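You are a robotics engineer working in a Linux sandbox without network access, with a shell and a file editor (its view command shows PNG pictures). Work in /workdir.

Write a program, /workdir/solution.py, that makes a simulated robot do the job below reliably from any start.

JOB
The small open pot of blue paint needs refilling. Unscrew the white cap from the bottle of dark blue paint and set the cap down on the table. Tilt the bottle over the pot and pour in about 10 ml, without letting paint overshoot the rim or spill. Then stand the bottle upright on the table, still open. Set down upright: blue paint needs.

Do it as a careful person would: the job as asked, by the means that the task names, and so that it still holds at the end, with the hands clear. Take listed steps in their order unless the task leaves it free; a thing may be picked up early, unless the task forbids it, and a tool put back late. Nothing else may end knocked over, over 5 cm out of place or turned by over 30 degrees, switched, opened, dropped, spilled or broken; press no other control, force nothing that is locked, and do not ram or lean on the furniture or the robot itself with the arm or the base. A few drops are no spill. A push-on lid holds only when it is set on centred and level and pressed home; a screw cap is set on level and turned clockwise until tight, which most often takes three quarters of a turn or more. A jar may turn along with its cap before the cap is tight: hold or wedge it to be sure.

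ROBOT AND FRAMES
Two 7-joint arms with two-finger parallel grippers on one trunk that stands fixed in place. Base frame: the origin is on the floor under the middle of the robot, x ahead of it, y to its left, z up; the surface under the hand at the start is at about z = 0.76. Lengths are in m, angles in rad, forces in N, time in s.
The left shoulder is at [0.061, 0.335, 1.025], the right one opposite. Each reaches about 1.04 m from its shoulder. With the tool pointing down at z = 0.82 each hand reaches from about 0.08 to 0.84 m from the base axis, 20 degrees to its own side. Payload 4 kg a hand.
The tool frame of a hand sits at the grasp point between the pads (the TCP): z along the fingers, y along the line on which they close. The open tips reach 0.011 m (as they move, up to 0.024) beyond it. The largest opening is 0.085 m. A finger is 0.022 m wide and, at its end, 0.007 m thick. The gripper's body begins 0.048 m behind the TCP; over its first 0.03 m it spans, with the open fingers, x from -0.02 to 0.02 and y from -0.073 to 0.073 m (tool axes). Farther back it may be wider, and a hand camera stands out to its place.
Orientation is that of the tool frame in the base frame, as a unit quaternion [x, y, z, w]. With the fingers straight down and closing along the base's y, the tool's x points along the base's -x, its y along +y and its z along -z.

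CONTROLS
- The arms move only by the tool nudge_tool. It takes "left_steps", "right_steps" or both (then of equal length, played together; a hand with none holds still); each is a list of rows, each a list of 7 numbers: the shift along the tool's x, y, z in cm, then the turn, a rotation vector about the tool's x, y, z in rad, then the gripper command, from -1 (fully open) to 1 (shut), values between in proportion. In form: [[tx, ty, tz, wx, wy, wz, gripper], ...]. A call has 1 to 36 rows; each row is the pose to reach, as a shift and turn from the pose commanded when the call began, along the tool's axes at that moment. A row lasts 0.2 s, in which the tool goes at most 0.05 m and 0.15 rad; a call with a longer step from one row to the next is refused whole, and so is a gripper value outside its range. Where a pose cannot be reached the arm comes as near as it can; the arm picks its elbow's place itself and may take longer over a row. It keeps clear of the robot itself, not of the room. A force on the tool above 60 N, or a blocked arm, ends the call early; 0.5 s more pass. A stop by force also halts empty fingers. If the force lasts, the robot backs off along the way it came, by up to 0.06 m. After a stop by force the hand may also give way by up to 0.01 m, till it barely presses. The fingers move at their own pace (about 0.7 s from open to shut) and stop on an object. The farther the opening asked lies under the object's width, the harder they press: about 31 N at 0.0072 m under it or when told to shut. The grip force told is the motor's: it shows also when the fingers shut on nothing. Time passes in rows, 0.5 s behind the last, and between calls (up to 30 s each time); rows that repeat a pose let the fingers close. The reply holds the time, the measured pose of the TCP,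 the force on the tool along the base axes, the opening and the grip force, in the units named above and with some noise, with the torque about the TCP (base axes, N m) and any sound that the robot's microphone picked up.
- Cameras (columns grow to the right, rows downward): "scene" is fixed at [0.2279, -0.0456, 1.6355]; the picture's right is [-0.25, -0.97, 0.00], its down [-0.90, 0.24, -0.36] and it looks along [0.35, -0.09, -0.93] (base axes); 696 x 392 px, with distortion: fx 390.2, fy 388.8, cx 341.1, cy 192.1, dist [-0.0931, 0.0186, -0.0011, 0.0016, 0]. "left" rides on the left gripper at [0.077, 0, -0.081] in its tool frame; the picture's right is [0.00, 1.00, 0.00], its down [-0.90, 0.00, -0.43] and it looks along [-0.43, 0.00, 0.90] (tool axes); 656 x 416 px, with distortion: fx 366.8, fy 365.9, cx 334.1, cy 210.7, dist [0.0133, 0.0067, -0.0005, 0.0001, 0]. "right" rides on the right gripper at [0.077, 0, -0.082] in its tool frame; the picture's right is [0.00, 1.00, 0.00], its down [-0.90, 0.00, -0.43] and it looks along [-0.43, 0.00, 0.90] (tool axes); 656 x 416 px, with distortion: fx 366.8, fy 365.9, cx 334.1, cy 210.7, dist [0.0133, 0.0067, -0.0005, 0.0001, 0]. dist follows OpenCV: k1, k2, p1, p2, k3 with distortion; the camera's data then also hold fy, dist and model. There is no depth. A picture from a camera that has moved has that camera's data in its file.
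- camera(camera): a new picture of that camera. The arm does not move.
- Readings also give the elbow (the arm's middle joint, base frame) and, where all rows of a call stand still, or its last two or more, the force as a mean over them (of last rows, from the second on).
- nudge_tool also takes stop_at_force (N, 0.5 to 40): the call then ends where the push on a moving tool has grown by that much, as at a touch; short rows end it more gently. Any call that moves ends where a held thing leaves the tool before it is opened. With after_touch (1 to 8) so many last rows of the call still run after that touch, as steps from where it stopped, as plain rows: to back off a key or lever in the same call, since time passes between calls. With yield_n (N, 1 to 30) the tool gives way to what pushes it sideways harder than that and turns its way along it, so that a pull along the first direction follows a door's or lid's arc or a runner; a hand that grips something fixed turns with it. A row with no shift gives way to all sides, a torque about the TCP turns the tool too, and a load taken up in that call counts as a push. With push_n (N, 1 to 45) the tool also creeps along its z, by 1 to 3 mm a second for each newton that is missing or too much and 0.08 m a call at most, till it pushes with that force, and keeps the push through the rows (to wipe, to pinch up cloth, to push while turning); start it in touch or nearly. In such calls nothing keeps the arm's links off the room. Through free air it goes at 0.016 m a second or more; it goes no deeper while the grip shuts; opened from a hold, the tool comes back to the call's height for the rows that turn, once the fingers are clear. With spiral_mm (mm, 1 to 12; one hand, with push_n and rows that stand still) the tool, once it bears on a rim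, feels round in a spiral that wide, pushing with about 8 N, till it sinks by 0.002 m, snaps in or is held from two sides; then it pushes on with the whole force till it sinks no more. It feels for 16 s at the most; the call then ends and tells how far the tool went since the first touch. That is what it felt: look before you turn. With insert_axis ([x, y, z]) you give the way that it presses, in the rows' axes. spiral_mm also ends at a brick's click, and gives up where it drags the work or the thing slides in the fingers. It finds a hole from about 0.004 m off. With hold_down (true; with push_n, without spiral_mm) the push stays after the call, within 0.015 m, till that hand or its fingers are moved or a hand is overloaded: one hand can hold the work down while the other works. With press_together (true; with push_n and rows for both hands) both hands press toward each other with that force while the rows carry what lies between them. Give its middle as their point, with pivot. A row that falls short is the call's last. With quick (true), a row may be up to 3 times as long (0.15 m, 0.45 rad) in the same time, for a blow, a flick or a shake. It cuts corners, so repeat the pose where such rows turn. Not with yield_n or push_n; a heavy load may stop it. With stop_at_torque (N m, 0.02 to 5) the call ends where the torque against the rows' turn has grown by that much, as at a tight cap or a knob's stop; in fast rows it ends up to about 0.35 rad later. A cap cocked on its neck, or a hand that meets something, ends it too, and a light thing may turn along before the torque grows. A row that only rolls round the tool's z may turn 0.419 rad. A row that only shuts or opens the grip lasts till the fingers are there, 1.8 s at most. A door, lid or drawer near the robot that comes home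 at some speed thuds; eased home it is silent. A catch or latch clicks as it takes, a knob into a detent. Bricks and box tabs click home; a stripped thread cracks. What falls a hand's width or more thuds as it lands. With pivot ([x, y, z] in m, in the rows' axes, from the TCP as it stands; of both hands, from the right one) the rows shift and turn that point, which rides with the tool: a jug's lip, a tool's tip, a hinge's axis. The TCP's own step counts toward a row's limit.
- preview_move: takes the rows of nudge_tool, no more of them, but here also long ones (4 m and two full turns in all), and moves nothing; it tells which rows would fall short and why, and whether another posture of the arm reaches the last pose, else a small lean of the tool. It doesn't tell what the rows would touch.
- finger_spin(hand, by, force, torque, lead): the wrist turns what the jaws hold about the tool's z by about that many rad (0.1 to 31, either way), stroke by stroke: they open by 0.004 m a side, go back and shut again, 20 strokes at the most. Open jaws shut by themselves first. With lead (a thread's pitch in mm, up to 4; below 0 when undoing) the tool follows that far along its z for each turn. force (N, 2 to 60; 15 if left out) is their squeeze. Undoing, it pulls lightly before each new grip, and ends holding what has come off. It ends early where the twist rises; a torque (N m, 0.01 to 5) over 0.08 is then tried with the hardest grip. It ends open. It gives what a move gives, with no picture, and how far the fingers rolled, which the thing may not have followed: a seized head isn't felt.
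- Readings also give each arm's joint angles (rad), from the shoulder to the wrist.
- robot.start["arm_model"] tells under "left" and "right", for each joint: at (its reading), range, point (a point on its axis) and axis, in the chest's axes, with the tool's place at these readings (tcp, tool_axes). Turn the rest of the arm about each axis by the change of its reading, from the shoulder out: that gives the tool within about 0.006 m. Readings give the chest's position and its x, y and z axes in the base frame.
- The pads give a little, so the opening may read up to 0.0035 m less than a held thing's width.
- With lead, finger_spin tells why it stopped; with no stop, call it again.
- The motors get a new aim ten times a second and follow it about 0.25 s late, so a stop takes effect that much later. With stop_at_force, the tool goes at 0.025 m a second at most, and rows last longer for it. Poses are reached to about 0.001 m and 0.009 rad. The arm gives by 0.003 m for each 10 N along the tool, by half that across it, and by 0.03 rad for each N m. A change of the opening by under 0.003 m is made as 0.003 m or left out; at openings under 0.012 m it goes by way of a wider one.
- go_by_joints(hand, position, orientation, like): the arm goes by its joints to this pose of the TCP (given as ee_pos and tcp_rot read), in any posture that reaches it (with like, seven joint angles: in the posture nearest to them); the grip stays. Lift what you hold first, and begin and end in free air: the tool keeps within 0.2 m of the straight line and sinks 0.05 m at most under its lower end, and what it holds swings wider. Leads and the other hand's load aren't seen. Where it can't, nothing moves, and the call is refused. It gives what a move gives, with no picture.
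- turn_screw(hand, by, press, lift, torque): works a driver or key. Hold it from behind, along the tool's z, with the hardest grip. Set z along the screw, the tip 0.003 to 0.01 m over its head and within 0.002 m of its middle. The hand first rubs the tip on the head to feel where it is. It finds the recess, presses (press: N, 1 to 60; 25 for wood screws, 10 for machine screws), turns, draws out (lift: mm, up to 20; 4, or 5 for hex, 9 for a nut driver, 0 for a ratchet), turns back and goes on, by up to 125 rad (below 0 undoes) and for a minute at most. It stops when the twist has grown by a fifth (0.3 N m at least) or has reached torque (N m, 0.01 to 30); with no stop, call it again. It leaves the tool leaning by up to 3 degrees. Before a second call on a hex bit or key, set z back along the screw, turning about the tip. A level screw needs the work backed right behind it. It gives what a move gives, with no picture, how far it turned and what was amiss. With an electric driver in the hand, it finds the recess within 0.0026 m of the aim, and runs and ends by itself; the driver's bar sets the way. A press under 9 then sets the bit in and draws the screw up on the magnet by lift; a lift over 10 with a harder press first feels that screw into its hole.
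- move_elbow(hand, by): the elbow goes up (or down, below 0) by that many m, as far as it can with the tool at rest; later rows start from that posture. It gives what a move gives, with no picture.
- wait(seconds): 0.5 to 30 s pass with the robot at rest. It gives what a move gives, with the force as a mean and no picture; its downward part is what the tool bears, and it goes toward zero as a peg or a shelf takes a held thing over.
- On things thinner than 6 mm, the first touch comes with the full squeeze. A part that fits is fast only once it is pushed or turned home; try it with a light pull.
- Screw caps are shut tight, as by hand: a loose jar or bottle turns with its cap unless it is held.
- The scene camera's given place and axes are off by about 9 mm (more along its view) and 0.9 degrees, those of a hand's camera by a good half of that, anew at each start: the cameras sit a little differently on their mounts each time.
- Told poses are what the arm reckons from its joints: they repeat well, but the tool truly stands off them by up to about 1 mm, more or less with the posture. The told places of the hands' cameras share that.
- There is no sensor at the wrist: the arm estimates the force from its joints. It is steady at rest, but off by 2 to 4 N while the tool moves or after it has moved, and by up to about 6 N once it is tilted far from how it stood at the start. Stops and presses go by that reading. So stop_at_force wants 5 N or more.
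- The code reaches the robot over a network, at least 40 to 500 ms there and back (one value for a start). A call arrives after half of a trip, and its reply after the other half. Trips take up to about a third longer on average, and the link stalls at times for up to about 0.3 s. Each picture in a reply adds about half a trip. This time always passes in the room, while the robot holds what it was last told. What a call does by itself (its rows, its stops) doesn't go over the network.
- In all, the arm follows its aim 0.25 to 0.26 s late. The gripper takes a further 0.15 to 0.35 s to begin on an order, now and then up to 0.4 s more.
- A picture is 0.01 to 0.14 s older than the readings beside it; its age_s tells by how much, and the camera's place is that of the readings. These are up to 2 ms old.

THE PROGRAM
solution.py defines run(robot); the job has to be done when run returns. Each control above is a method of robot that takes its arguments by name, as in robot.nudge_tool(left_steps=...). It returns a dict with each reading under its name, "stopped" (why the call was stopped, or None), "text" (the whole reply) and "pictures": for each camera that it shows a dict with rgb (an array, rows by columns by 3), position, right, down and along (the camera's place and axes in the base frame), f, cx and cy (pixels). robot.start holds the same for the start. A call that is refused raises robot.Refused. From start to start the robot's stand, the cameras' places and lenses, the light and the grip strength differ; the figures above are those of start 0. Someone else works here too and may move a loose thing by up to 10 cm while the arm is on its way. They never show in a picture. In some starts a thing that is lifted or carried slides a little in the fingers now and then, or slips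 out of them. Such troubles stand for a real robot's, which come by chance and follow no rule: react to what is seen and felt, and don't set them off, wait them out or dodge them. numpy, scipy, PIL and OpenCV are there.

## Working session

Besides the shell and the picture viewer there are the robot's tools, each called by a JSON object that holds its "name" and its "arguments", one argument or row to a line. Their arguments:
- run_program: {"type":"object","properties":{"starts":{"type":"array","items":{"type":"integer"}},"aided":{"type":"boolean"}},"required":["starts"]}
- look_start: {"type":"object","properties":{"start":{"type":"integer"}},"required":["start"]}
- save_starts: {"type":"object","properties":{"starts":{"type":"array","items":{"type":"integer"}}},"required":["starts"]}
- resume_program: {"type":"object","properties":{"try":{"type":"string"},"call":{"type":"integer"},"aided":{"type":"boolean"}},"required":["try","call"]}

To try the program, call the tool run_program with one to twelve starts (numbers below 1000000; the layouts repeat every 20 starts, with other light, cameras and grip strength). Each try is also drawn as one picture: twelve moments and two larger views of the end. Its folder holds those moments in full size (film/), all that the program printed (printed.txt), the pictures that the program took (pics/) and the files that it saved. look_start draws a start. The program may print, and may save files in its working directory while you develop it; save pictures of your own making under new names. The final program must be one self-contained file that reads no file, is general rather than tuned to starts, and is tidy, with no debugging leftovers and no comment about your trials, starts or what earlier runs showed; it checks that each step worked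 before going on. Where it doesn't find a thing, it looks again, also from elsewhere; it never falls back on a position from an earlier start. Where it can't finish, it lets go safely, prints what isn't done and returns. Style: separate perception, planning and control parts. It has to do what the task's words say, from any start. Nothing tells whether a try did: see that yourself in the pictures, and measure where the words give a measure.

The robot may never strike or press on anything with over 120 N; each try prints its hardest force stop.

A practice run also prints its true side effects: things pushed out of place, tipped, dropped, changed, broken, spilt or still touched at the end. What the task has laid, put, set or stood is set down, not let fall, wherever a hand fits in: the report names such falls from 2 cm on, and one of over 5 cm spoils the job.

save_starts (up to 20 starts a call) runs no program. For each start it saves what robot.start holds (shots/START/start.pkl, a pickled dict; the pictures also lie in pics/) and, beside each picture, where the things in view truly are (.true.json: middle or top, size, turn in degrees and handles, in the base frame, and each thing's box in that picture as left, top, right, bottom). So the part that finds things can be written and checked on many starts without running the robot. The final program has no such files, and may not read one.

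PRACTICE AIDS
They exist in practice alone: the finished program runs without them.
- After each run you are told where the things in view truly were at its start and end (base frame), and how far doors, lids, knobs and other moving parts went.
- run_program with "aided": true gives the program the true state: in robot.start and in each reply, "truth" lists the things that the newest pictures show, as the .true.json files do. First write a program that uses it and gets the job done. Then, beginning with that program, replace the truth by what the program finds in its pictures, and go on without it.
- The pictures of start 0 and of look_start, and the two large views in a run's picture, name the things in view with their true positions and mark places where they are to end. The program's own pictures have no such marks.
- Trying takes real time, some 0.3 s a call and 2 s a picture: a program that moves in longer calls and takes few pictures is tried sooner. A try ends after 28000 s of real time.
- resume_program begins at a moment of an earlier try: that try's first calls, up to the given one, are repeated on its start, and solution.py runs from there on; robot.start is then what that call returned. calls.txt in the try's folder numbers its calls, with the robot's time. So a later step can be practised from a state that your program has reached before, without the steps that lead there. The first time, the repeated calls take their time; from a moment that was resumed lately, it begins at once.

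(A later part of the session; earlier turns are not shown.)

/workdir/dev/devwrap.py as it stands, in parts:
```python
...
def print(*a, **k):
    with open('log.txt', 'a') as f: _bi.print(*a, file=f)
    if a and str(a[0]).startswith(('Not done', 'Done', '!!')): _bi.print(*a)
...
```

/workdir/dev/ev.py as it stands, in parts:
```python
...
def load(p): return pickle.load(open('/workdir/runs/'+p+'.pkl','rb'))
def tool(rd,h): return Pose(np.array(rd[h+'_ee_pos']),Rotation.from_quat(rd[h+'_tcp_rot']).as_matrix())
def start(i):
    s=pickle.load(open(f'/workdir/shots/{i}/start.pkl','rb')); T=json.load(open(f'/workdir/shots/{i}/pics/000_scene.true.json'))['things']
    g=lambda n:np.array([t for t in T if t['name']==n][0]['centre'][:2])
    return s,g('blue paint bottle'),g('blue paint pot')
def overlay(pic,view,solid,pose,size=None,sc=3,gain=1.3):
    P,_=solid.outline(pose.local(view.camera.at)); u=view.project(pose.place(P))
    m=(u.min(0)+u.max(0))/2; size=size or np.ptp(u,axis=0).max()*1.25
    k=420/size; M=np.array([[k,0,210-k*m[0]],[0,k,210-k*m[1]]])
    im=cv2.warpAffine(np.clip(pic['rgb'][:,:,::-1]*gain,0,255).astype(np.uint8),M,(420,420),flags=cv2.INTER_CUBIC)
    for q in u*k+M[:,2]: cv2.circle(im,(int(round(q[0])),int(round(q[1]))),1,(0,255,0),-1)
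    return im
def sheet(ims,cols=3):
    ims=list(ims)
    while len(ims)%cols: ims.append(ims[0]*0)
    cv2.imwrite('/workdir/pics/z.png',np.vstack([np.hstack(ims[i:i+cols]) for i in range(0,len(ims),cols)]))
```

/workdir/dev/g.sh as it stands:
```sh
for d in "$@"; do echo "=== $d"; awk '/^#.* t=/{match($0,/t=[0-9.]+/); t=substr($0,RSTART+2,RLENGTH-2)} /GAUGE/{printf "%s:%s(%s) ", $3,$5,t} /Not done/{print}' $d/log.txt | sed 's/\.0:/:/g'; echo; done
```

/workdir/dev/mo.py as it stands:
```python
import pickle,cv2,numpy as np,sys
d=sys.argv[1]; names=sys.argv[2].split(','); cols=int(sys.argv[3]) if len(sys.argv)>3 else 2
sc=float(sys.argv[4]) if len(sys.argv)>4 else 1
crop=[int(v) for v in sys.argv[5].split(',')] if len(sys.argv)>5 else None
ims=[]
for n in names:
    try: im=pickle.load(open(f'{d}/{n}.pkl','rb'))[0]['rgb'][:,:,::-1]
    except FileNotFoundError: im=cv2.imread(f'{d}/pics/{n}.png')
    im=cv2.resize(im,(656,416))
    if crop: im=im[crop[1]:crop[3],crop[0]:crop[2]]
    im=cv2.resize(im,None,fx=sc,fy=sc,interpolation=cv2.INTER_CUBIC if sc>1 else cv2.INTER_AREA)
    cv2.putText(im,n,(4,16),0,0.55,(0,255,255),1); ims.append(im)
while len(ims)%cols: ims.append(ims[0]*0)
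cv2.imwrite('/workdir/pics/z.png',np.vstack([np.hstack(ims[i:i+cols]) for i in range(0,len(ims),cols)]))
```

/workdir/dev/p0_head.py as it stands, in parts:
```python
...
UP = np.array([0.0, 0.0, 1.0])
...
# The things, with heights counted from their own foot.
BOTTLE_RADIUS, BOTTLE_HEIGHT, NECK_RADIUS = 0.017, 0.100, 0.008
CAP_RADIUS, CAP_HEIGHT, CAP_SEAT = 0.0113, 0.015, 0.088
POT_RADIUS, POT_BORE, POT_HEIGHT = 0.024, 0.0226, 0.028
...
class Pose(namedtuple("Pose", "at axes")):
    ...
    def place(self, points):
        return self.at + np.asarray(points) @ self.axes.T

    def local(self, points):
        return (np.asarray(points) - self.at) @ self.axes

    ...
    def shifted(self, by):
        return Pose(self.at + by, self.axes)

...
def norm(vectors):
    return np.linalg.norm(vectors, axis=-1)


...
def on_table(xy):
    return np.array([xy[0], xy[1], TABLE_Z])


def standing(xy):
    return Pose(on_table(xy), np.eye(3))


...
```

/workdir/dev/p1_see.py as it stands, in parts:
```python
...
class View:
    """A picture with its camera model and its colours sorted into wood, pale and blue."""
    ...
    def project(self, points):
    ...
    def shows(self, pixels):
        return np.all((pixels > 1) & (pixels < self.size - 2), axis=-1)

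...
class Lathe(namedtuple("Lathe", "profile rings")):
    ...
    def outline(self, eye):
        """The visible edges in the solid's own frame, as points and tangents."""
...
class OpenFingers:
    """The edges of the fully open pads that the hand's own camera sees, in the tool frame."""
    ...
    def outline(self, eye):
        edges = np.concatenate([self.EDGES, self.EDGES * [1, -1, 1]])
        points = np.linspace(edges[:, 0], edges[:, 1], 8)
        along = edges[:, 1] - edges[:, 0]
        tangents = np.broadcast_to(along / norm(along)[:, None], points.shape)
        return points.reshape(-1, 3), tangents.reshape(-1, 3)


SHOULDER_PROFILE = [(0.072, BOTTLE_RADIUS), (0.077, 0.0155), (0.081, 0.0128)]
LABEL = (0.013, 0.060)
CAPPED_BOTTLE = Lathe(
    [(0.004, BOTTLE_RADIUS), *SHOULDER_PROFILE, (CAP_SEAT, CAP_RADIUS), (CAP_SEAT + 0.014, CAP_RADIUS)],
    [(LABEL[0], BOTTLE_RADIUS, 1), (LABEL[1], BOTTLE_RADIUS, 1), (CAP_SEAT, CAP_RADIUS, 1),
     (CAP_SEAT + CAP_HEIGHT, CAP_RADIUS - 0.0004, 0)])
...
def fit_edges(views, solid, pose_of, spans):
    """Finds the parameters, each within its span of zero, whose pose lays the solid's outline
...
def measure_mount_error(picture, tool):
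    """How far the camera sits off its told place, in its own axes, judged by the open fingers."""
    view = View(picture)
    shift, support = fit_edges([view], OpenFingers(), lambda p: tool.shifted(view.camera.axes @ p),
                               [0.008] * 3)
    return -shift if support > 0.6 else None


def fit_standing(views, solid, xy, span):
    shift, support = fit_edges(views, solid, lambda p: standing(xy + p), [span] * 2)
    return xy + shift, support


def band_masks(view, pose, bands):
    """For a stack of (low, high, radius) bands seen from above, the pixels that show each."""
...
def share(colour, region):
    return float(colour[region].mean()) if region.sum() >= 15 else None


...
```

```bash
cd /workdir/dev; cat > t14.py <<'E'
exec(open('ev.py').read()); exec(open('p2_plan.py').read())
ims=[]
for i in (9,18):
    d='009_start%d'%i; s,b,p=start(i); me=measure_mount_error(s['pictures']['left'],tool(s,'left'))
    for c in (5,7,9):
        pic,rd=load(d+'/c%03d'%c); v=View(pic,me)
        xy,su=fit_standing([v],CAPPED_BOTTLE,b,0.018)
        label,_,sh,cap=band_masks(v, standing(xy), [(*LABEL, BOTTLE_RADIUS), (LABEL[1], 0.072, BOTTLE_RADIUS), (0.072, 0.078, 0.015),(0.084, CAP_SEAT + CAP_HEIGHT, CAP_RADIUS)])
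        print(i,c,me*1000,(xy-b)*1000,su,share(v.blue,sh),share(v.pale,cap),share(v.blue,label),np.median(v.blueness[sh]),np.median(v.blueness[cap]))
        ims.append(overlay(pic,v,CAPPED_BOTTLE,standing(xy),gain=1))
sheet(ims,3)
E
python3 t14.py
```

```text
9 5 [ 2.7 -4.6  0.9] [1.2 6.4] 0.9961089494163424 0.6579520697167756 0.8255865427180168 0.0 0.72961926 0.40961742
9 7 [ 2.7 -4.6  0.9] [0.7 5.7] 0.8015564202334631 0.6940683430045133 0.6897646619350019 0.0 0.7496313 0.44165254
9 9 [ 2.7 -4.6  0.9] [0.  4.5] 0.5797665369649806 0.7642700329308453 0.6402795606903438 0.0 0.7895906 0.49388885
18 5 [-1.  -3.1  4.5] [-1.8  0.9] 0.7859922178988327 0.6535375638220278 0.8108589230084557 0.0 0.6873903 0.40262985
18 7 [-1.  -3.1  4.5] [-1.1  0. ] 0.7509727626459144 0.8107121119902617 0.6866619618913197 0.0 0.7228273 0.43622136
18 9 [-1.  -3.1  4.5] [-2.9  1.3] 0.5603112840466926 0.9608629022751385 0.5272024636193466 0.0 0.77062607 0.46124887
```

View /workdir/pics/z.png

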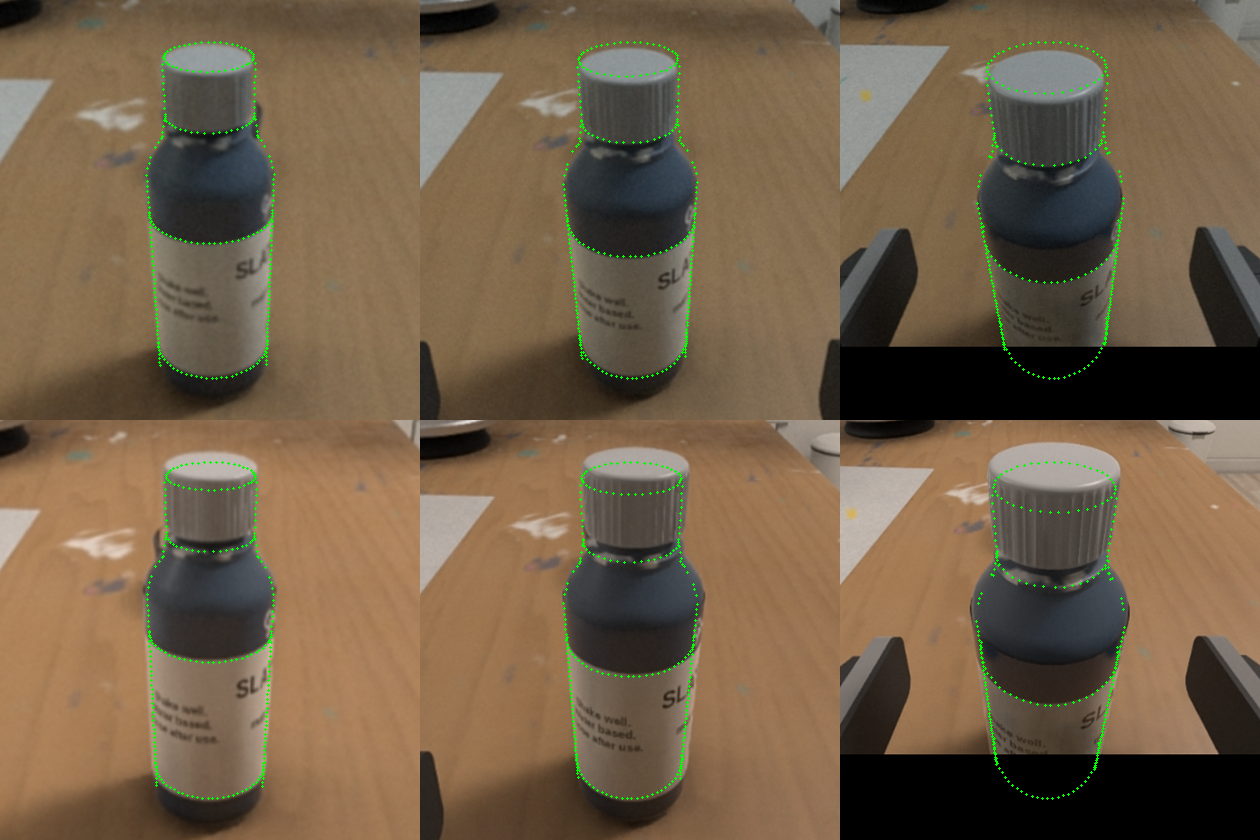

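```bash
cd /workdir/dev; cat > t15.py <<'E'
exec(open('ev.py').read()); exec(open('p2_plan.py').read())
def pics():
    for i in range(20):
        s,b,p=start(i); me={h:measure_mount_error(s['pictures'][h],tool(s,h)) for h in ('left','right')}
        for h in me: yield i,h,View(s['pictures'][h],me[h]),b,p
        d=glob.glob('/workdir/runs/00[89]_start%d'%i)
        if d:
            for c in (3,5,7,9):
                pic,rd=pickle.load(open(d[0]+'/c%03d.pkl'%c,'rb')); yield i,c,View(pic,me['left']),b,p
if __name__=='__main__':
  rows={}
  for i,h,v,b,p in pics():
    if not v.shows(v.project(on_table(b)+0.1*UP)): continue
    sh,su=fit_edges([v],CAPPED_BOTTLE,lambda q:standing(b).shifted(q),[0.012,0.012,0.005])
    pose=standing(b).shifted(sh)
    vis=v.shows(v.project(pose.place(CAPPED_BOTTLE.outline(pose.local(v.camera.at))[0]))).mean()
    label,_,shd,cap=band_masks(v, pose, [(*LABEL, BOTTLE_RADIUS), (LABEL[1], 0.072, BOTTLE_RADIUS), (0.072, 0.078, 0.015),(0.084, CAP_SEAT + CAP_HEIGHT, CAP_RADIUS)])
    m=lambda im,r: np.median(im[r]) if r.sum()>15 else np.nan
    g=v.log[...,1]
    rows.setdefault(h,[]).append([*(1000*sh),100*su/vis,100*m(v.blueness,shd),100*m(v.blueness,cap),100*m(v.blueness,label),100*(m(g,cap)-m(g,shd)),100*(m(g,label)-m(g,shd))])
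  for h,r in rows.items(): r=np.array(r); print(h,len(r),np.isnan(r[:,-1]).sum()); print('  min',np.nanmin(r,0)); print('  med',np.nanmedian(r,0)); print('  max',np.nanmax(r,0))
E
python3 t15.py
```

```text
left 20 0
  min [-7.  -1.1  2.7 94.7 76.5 50.4 30.5 41.  47. ]
  med [-4.   1.4  5.2 98.2 83.  55.  36.5 68.8 55.8]
  max [ -1.4   5.1   6.2 100.   87.1  55.9  43.4  75.3  59.7]
right 16 0
  min [ -7.6 -11.4   3.7  96.5  81.8  53.4  40.7  52.3  61.5]
  med [-3.7 -5.7  5.  98.2 84.5 54.6 43.3 57.7 63.2]
  max [  1.   -0.8   6.2 100.   87.8  56.3  44.9  62.6  65.8]
3 18 0
  min [-3.6  3.   2.7 97.3 71.  47.5 25.3 49.4 49.9]
  med [ 0.8  4.4  4.7 98.4 72.7 48.8 26.8 53.9 52.8]
  max [ 3.1  7.5  6.2 99.2 77.  50.4 28.4 62.8 53.7]
5 18 0
  min [-2.5  2.1 -0.6 96.9 67.8 37.5 21.6 31.  46.3]
  med [ 0.4  4.   1.6 98.8 70.8 40.7 24.2 34.2 49.1]
  max [  2.7   7.5   4.6 100.   74.3  42.   25.7  36.8  51.3]
7 18 0
  min [-1.9  0.5 -2.2 89.5 70.9 42.7 21.3 31.8 39.1]
  med [ 0.2  2.7  0.9 95.7 73.1 44.2 24.2 35.4 42.5]
  max [ 2.2  4.9  4.6 98.1 76.9 46.1 25.7 36.9 46.2]
9 18 0
  min [-2.5 -0.5 -2.4 79.  74.9 46.3 23.1 34.6 14.4]
  med [ 0.   1.6  0.6 87.2 76.9 47.8 24.5 39.  20.1]
  max [ 1.7  4.   4.9 93.6 81.9 50.8 25.5 45.1 24.1]
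```

```bash
cd /workdir/dev; sed -i 's/BOTTLE_RADIUS, BOTTLE_HEIGHT, NECK_RADIUS = 0.017,/BOTTLE_RADIUS, BOTTLE_HEIGHT, NECK_RADIUS = 0.0174,/; s/CAP_RADIUS, CAP_HEIGHT, CAP_SEAT = 0.0113/CAP_RADIUS, CAP_HEIGHT, CAP_SEAT = 0.0115/' p0_head.py; sed -i 's/(0.077, 0.0155), (0.081, 0.0128)/(0.077, 0.0158), (0.081, 0.013)/' p1_see.py; python3 t15.py | cut -c1-32; cat > t16.py <<'E'
__name__='x'
exec(open('t15.py').read())
ims=[]
for i,h,v,b,p in pics():
    if i in (9,18) and h in (5,7,9):
        sh,su=fit_edges([v],CAPPED_BOTTLE,lambda q:standing(b).shifted(q),[0.012,0.012,0.005]); print(sh*1000,su)
        ims.append(overlay({'rgb':np.exp(v.log)},v,CAPPED_BOTTLE,standing(b).shifted(sh)))
sheet(ims,3)
E
python3 t16.py
```

```text
left 20 0
  min [-4.5 -3.  -1.2 94.7 77.1 
  med [-2.4  0.1  1.9 98.8 83.5 
  max [  1.1   4.4   5.8 100.   
right 16 0
  min [-6.4 -9.2 -2.6 96.1 81.9 
  med [-2.5 -3.   2.5 98.1 84.8 
  max [  1.9   0.6   4.7 100.   
3 18 0
  min [-3.6  0.8  0.5 97.3 71.6 
  med [ 0.8  2.1  2.4 98.4 73.3 
  max [ 3.1  6.5  5.5 99.2 78.5 
5 18 0
  min [-2.4  0.3 -1.5 96.9 68.  
  med [ 0.5  2.3  0.8 98.8 71.1 
  max [ 2.7  6.   4.1 99.6 74.4 
7 18 0
  min [-1.9 -0.8 -2.7 91.1 71.2 
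  med [ 0.2  1.5  0.5 95.9 73.3 
  max [ 2.   3.7  4.1 98.1 77.5 
9 18 0
  min [-2.8 -2.1 -2.9 77.9 72.7 
  med [ 0.   0.8  0.2 86.8 76.9 
  max [ 1.7  2.4  3.9 90.6 82.1 
[ 1.4  3.4 -1.5] 0.9883720930232558
[ 0.6  2.5 -2.7] 0.9651162790697675
[ 0.   2.4 -2.9] 0.7713178294573644
[-1.6  6.   4.1] 0.9922480620155039
[-1.9  3.7  4.1] 0.9651162790697675
[-2.8  0.9  3.9] 0.686046511627907
```

View /workdir/pics/z.png

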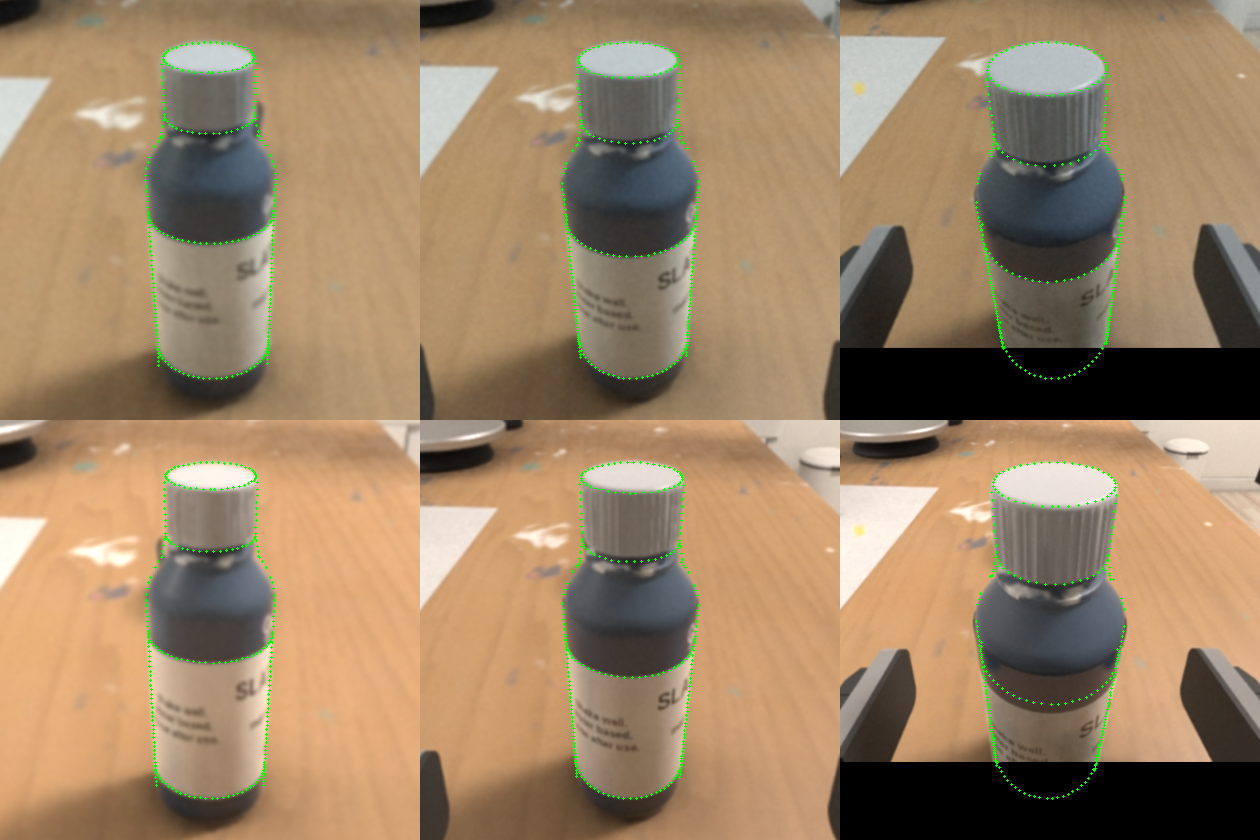

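```bash
cd /workdir/dev; cat > t17.py <<'E'
__name__='x'
exec(open('t15.py').read())
res={}
for i,h,v,b,p in pics():
    if h in (3,5,7,9):
        sh,su=fit_edges([v],CAPPED_BOTTLE,lambda q:standing(b).shifted(q),[0.012,0.012,0.006])
        d=glob.glob('/workdir/runs/00[89]_start%d'%i); pic,rd=pickle.load(open(d[0]+'/c%03d.pkl'%h,'rb'))
        res.setdefault(i,[]).append((sh*1000, measure_mount_error(pic,tool(rd,'left'))))
for i,r in res.items():
    s,b,p=start(i)
    print(i,1000*measure_mount_error(s['pictures']['left'],tool(s,'left')),[None if x[1] is None else 1000*x[1] for x in r[::3]],'|',*[x[0] for x in r])
E
python3 t17.py | sed 's/array//g'
```

```text
2 [-1.5  1.8  4.8] [([-0.6,  2.2,  5.1]), ([-0.5,  2.1,  4.9])] | [0.5 1.1 3.3] [-0.3  1.1  1.5] [0.  0.  1.2] [ 0.  -0.5  0.8]
3 [ 2.7 -3.1 -7.1] [([ 3.2, -2.9, -6.5]), ([ 3.5, -2.9, -6.3])] | [0.8 3.6 2.6] [1.1 2.9 0.1] [1.3 1.9 0.2] [1.6 0.7 0.4]
4 [2.4 0.4 6.6] [([1.9, 0.5, 6.1]), ([2. , 0.7, 5.9])] | [-1.   1.2  2.4] [-0.8  0.6  0.7] [-0.6  0.   0.8] [-0.5 -0.8  0.5]
5 [ 6.2  5.8 -1.8] [([ 5. ,  5.4, -1.8]), ([ 5.2,  5.3, -2.1])] | [-3.6  1.4  2.3] [-2.4  1.7  1.1] [-1.7  0.8  0.9] [-1.2  0.   0.1]
6 [ 1.1 -2.  -2.1] [([ 2.6, -2.1, -1.8]), ([ 2.7, -1.9, -1.6])] | [1.7 2.5 2.7] [1.1 2.1 1.1] [1.1 1.3 0.5] [1.2 0.2 0.7]
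7 [ 3.  -0.4  5.4] [([ 3.7, -0.4,  5.8]), ([ 3.5, -0.3,  5.9])] | [-1.3  1.9  2.2] [-1.7  0.3 -0.1] [-1.7 -0.8 -0.1] [-1.9 -1.3  0.3]
8 [ 8.5 -3.7  0.8] [([ 8.9, -4.8,  1.1]), ([ 8.8, -4.6,  1. ])] | [0.9 2.6 1.5] [0.5 2.7 0.1] [ 0.3  1.8 -0.3] [ 0.2  0.5 -0.2]
9 [ 2.7 -4.6  0.9] [([ 1.9, -5.4,  0.5]), ([ 2.3, -5.6,  1.5])] | [1.5 2.7 0.5] [ 1.4  3.6 -1.4] [ 0.6  2.7 -2.6] [ 0.   2.4 -2.9]
10 [-0.4 -0.6  5. ] [([-0. , -1. ,  5.4]), ([ 0.1, -0.8,  6.2])] | [0.8 1.2 2.9] [1.  2.  1.9] [0.3 1.1 1.3] [0.3 0.8 0.8]
11 [-4.6 -0.8 -9. ] [([-4.9, -2.7, -8.6]), ([-5.2, -2.4, -8.3])] | [0.2 1.7 2.3] [-0.6  3.   1.1] [-0.6  2.4  0.4] [-0.2  1.5 -0.5]
12 [-5.4 -0.2  0.3] [([-5. , -1.6,  0.6]), ([-4.8, -1.6,  1.1])] | [1.  2.  1.6] [1.4 2.5 0.6] [ 1.2  2.  -0.1] [ 0.8  1.2 -0.6]
13 [-1.7  2.8  6. ] [([-0.4,  1.5,  7.1]), ([-0.7,  2.3,  6.4])] | [3.1 5.1 2.1] [2.7 3.9 0. ] [2.  2.7 0.4] [1.7 2.  0. ]
14 [-6.9  3.5 -1.1] [([-6.1,  2.1, -1. ]), ([-6.4,  1.9, -0.7])] | [1.1 1.  1.7] [0.5 2.  1. ] [0.5 1.3 0.4] [ 0.5  1.1 -0.6]
15 [ 0.6 -0.4  4.4] [([-0.1, -0.6,  3.6]), ([-0.8, -0.9,  3.6])] | [1.6 2.4 2.5] [0.5 2.1 0.7] [0.  0.9 0.6] [-1.3 -2.1 -0.1]
16 [ 1.4 -0.  -5.3] [([ 2.2, -0.5, -4.9]), ([ 2.3, -0.4, -5.1])] | [2.  1.9 2.8] [1.4 2.1 1.3] [1.1 1.3 1.1] [0.8 0.5 0.3]
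17 [ 0.1  2.2 -0.2] [([ 0.1,  1.5, -0.1]), ([0.1, 1.4, 0.3])] | [0.3 2.3 2.6] [-0.3  2.7  1.2] [-0.2  1.8  0.9] [-0.5  1.1  0.2]
18 [-1.  -3.1  4.5] [([-3.3, -1.8, 10. ]), ([-3.5, -1.5, 10. ])] | [-1.1  7.2  6.3] [-1.6  5.7  4. ] [-1.9  3.9  4.2] [-2.8  0.9  3.9]
19 [ 0.3  6.1 -0.7] [([-0.8,  5.3, -0.7]), ([-0.6,  5.3, -0.9])] | [-1.7  3.8  1.2] [-1.2  2.6 -0.2] [-0.6  1.6  0. ] [-0.3  0.9 -0.2]
```

```bash
cd /workdir/dev; cat > t18.py <<'E'
__name__='x'
exec(open('t15.py').read())
def mme(picture,tool,spans):
    view=View(picture)
    sh,su=fit_edges([view], OpenFingers(), lambda p: tool.shifted(view.camera.axes @ p), spans)
    return np.append(-1000*sh,100*su)
for i in range(20):
    s,b,p=start(i); d=glob.glob('/workdir/runs/00[89]_start%d'%i)
    for h,cs in (('left',(3,5,7,9)),('right',(25,29,31))):
        L=[(s['pictures'][h],s)]
        if d:
            for f in sorted(glob.glob(d[0]+'/c*.pkl'))[:14]:
                pic,rd=pickle.load(open(f,'rb'))
                if rd[h+'_width']>0.084 and norm(np.array(pic['position'])-rd[h+'_ee_pos'])<0.12 and abs(norm(np.array(pic['position'])-rd[h+'_ee_pos'])-0.112)<0.002 and len(L)<5: L.append((pic,rd))
        R=np.array([mme(pic,tool(rd,h),[0.012,0.012,0.016]) for pic,rd in L]); m=np.median(R,0)
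        dev=abs(R-m)[:,:3].max(1)
        if dev.max()>1.5 or m[3]<85 or abs(m[:3]).max()>9: print(i,h,m,'dev',dev,'sup',R[:,3])
E
python3 t18.py
```

```text
6 right [ 1.4  5.6 10.3 97.5] dev [0.8 0.6 0.2 0.1 0.1] sup [93.8 97.5 97.5 97.5 97.5]
13 right [  1.6  -3.  -10.1 100. ] dev [1.5 0.4 0.  0.  0. ] sup [100. 100. 100. 100. 100.]
18 left [-3.4 -1.6 10.2 95. ] dev [0.1 0.3 0.1 0.3 0. ] sup [96.2 95.  93.8 95.  93.8]
```

```bash
cd /workdir/runs; sh ../dev/g.sh 009_start14 009_start16 009_start19 009_start12 | sed 's/([0-9.]*)//g; s/60:.* 88:/88:/'; ls 009_start14/c1[12]* 009_start16/c1[78]* | xargs -n1 basename | tr '\n' ' '; python3 ../dev/mo.py 009_start14 c083,c100,c115,c123,c124,c127 3 2 200,30,470,230
```

```text
=== 009_start14
88:0.04 90:-0.01 92:-0.00 94:0.03 96:-0.17 98:0.88 98:1.35 98:1.52 98:1.63 98:2.16 98:2.27 98:2.54 98:2.72 98:2.97 98:3.12 98:3.51 98:3.55 98:3.81 98:3.82 98:4.02 98:4.26 98:4.41 98:4.52 98:4.80 98:4.78 98:4.92 98:5.12 98:5.23 98:5.45 98:5.58 98:5.65 98:5.81 98:5.87 98:6.07 98:6.06 98:6.23 98:6.23 98:6.34 98:6.49 98:6.43 98:6.61 98:6.70 98:6.75 98:6.82 98:6.93 98:7.01 98:8.01 98:8.10 73:8.95 
=== 009_start16
88:0.14 90:-0.89 90:-0.70 90:-0.62 90:-0.53 90:-0.53 90:-0.30 90:-0.30 90:-0.28 90:-0.30 90:-0.13 90:-0.15 90:-0.17 90:-0.01 90:-0.03 90:0.09 91.5:0.60 91.5:0.61 91.5:0.70 91.5:0.82 91.5:0.88 91.5:1.01 91.5:1.06 91.5:1.20 91.5:1.27 91.5:1.44 91.5:1.45 91.5:1.57 91.5:1.70 91.5:1.75 91.5:1.86 91.5:1.92 91.5:2.10 91.5:2.04 91.5:2.12 91.5:2.18 91.5:2.24 91.5:2.33 91.5:2.43 91.5:2.57 91.5:2.56 91.5:2.66 91.5:2.74 91.5:2.82 91.5:2.88 91.5:3.02 91.5:3.75 91.5:3.09 91.5:3.17 91.5:3.39 91.5:3.29 91.5:3.37 91.5:3.48 91.5:3.59 91.5:3.45 91.5:3.45 93:4.27 93:4.46 93:4.36 93:4.38 93:4.37 93:4.38 93:4.53 93:4.41 93:4.47 93:4.56 93:4.47 93:4.47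 93:4.49 94.5:4.60 94.5:4.52 94.5:4.51 94.5:4.49 94.5:4.51 94.5:4.51 94.5:4.48 94.5:4.51 94.5:4.48 94.5:4.60 94.5:4.47 94.5:4.45 94.5:4.59 96:4.49 96:4.52 96:4.52 96:4.50 96:4.49 96:4.49 96:4.49 96:4.47 96:4.48 96:4.62 96:4.48 96:4.48 96:4.51 97.5:5.85 97.5:6.14 97.5:6.54 97.5:6.81 97.5:7.07 97.5:7.46 72.5:9.89 
=== 009_start19
88:0.06 90:-0.05 92:-1.02 92:-0.77 92:-0.80 92:-0.74 92:-0.74 92:-0.71 92:-0.68 92:-0.65 92:-0.60 92:-0.45 92:-0.43 92:-0.43 92:-0.30 93.5:0.17 93.5:0.26 93.5:0.33 93.5:0.41 93.5:0.50 93.5:0.58 93.5:0.61 93.5:0.70 93.5:0.74 93.5:0.82 93.5:0.96 93.5:0.99 93.5:1.02 93.5:1.20 93.5:1.22 93.5:1.31 93.5:1.39 93.5:1.44 93.5:1.50 93.5:1.64 93.5:1.65 93.5:1.75 93.5:1.81 93.5:1.90 93.5:1.98 93.5:2.04 93.5:2.04 93.5:2.11 93.5:2.20 93.5:2.24 93.5:2.35 93.5:2.43 93.5:2.49 93.5:2.46 93.5:2.58 93.5:2.57 93.5:2.71 93.5:2.77 93.5:2.72 93.5:2.82 93.5:2.89 93.5:2.97 93.5:3.75 93.5:3.09 93.5:3.14 93.5:3.13 93.5:3.19 93.5:3.22 93.5:3.33 95:3.77 95:3.86 95:3.87 95:4.01 95:4.05 95:4.03 95:4.10 95:4.24 95:4.26 95:4.37 95:4.35 95:4.45 95:4.52 95:4.57 95:4.61 95:4.64 95:4.70 95:4.85 95:4.82 95:4.86 95:4.99 95:5.00 95:5.03 95:5.07 96.5:5.55 96.5:5.65 96.5:5.71 96.5:5.92 96.5:5.85 96.5:6.06 96.5:5.93 96.5:6.07 96.5:6.07 96.5:6.21 96.5:6.25 96.5:6.48 96.5:6.52 96.5:6.60 96.5:6.60 96.5:6.60 96.5:6.72 96.5:6.82 96.5:6.88 96.5:6.91 96.5:7.01 96.5:7.03 96.5:6.99 96.5:7.01 98:7.54 98:7.70 98:7.85 98:7.88 98:7.93 98:7.99 98:8.10 98:8.10 98:8.16 98:8.43 73:10.15 
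=== 009_start12
88:0.10 90:-0.04 92:-0.36 94:0.49 94:0.96 94:1.35 94:1.76 94:2.09 94:2.37 94:2.67 94:3.03 94:3.29 94:3.48 94:3.83 94:4.03 94:4.27 94:4.59 94:4.83 94:4.99 94:5.19 94:5.42 94:5.62 94:5.73 94:5.99 94:6.17 94:6.36 94:6.52 94:6.69 94:6.79 95.5:7.31 95.5:7.43 95.5:7.64 95.5:7.69 95.5:7.92 70.5:9.51 
c110.pkl c111.pkl c112.pkl c113.pkl c114.pkl c115.pkl c116.pkl c117.pkl c118.pkl c119.pkl c120.pkl c121.pkl c122.pkl c123.pkl c124.pkl c127.pkl c171.pkl c172.pkl c173.pkl c174.pkl c175.pkl c176.pkl c179.pkl c182.pkl 
```

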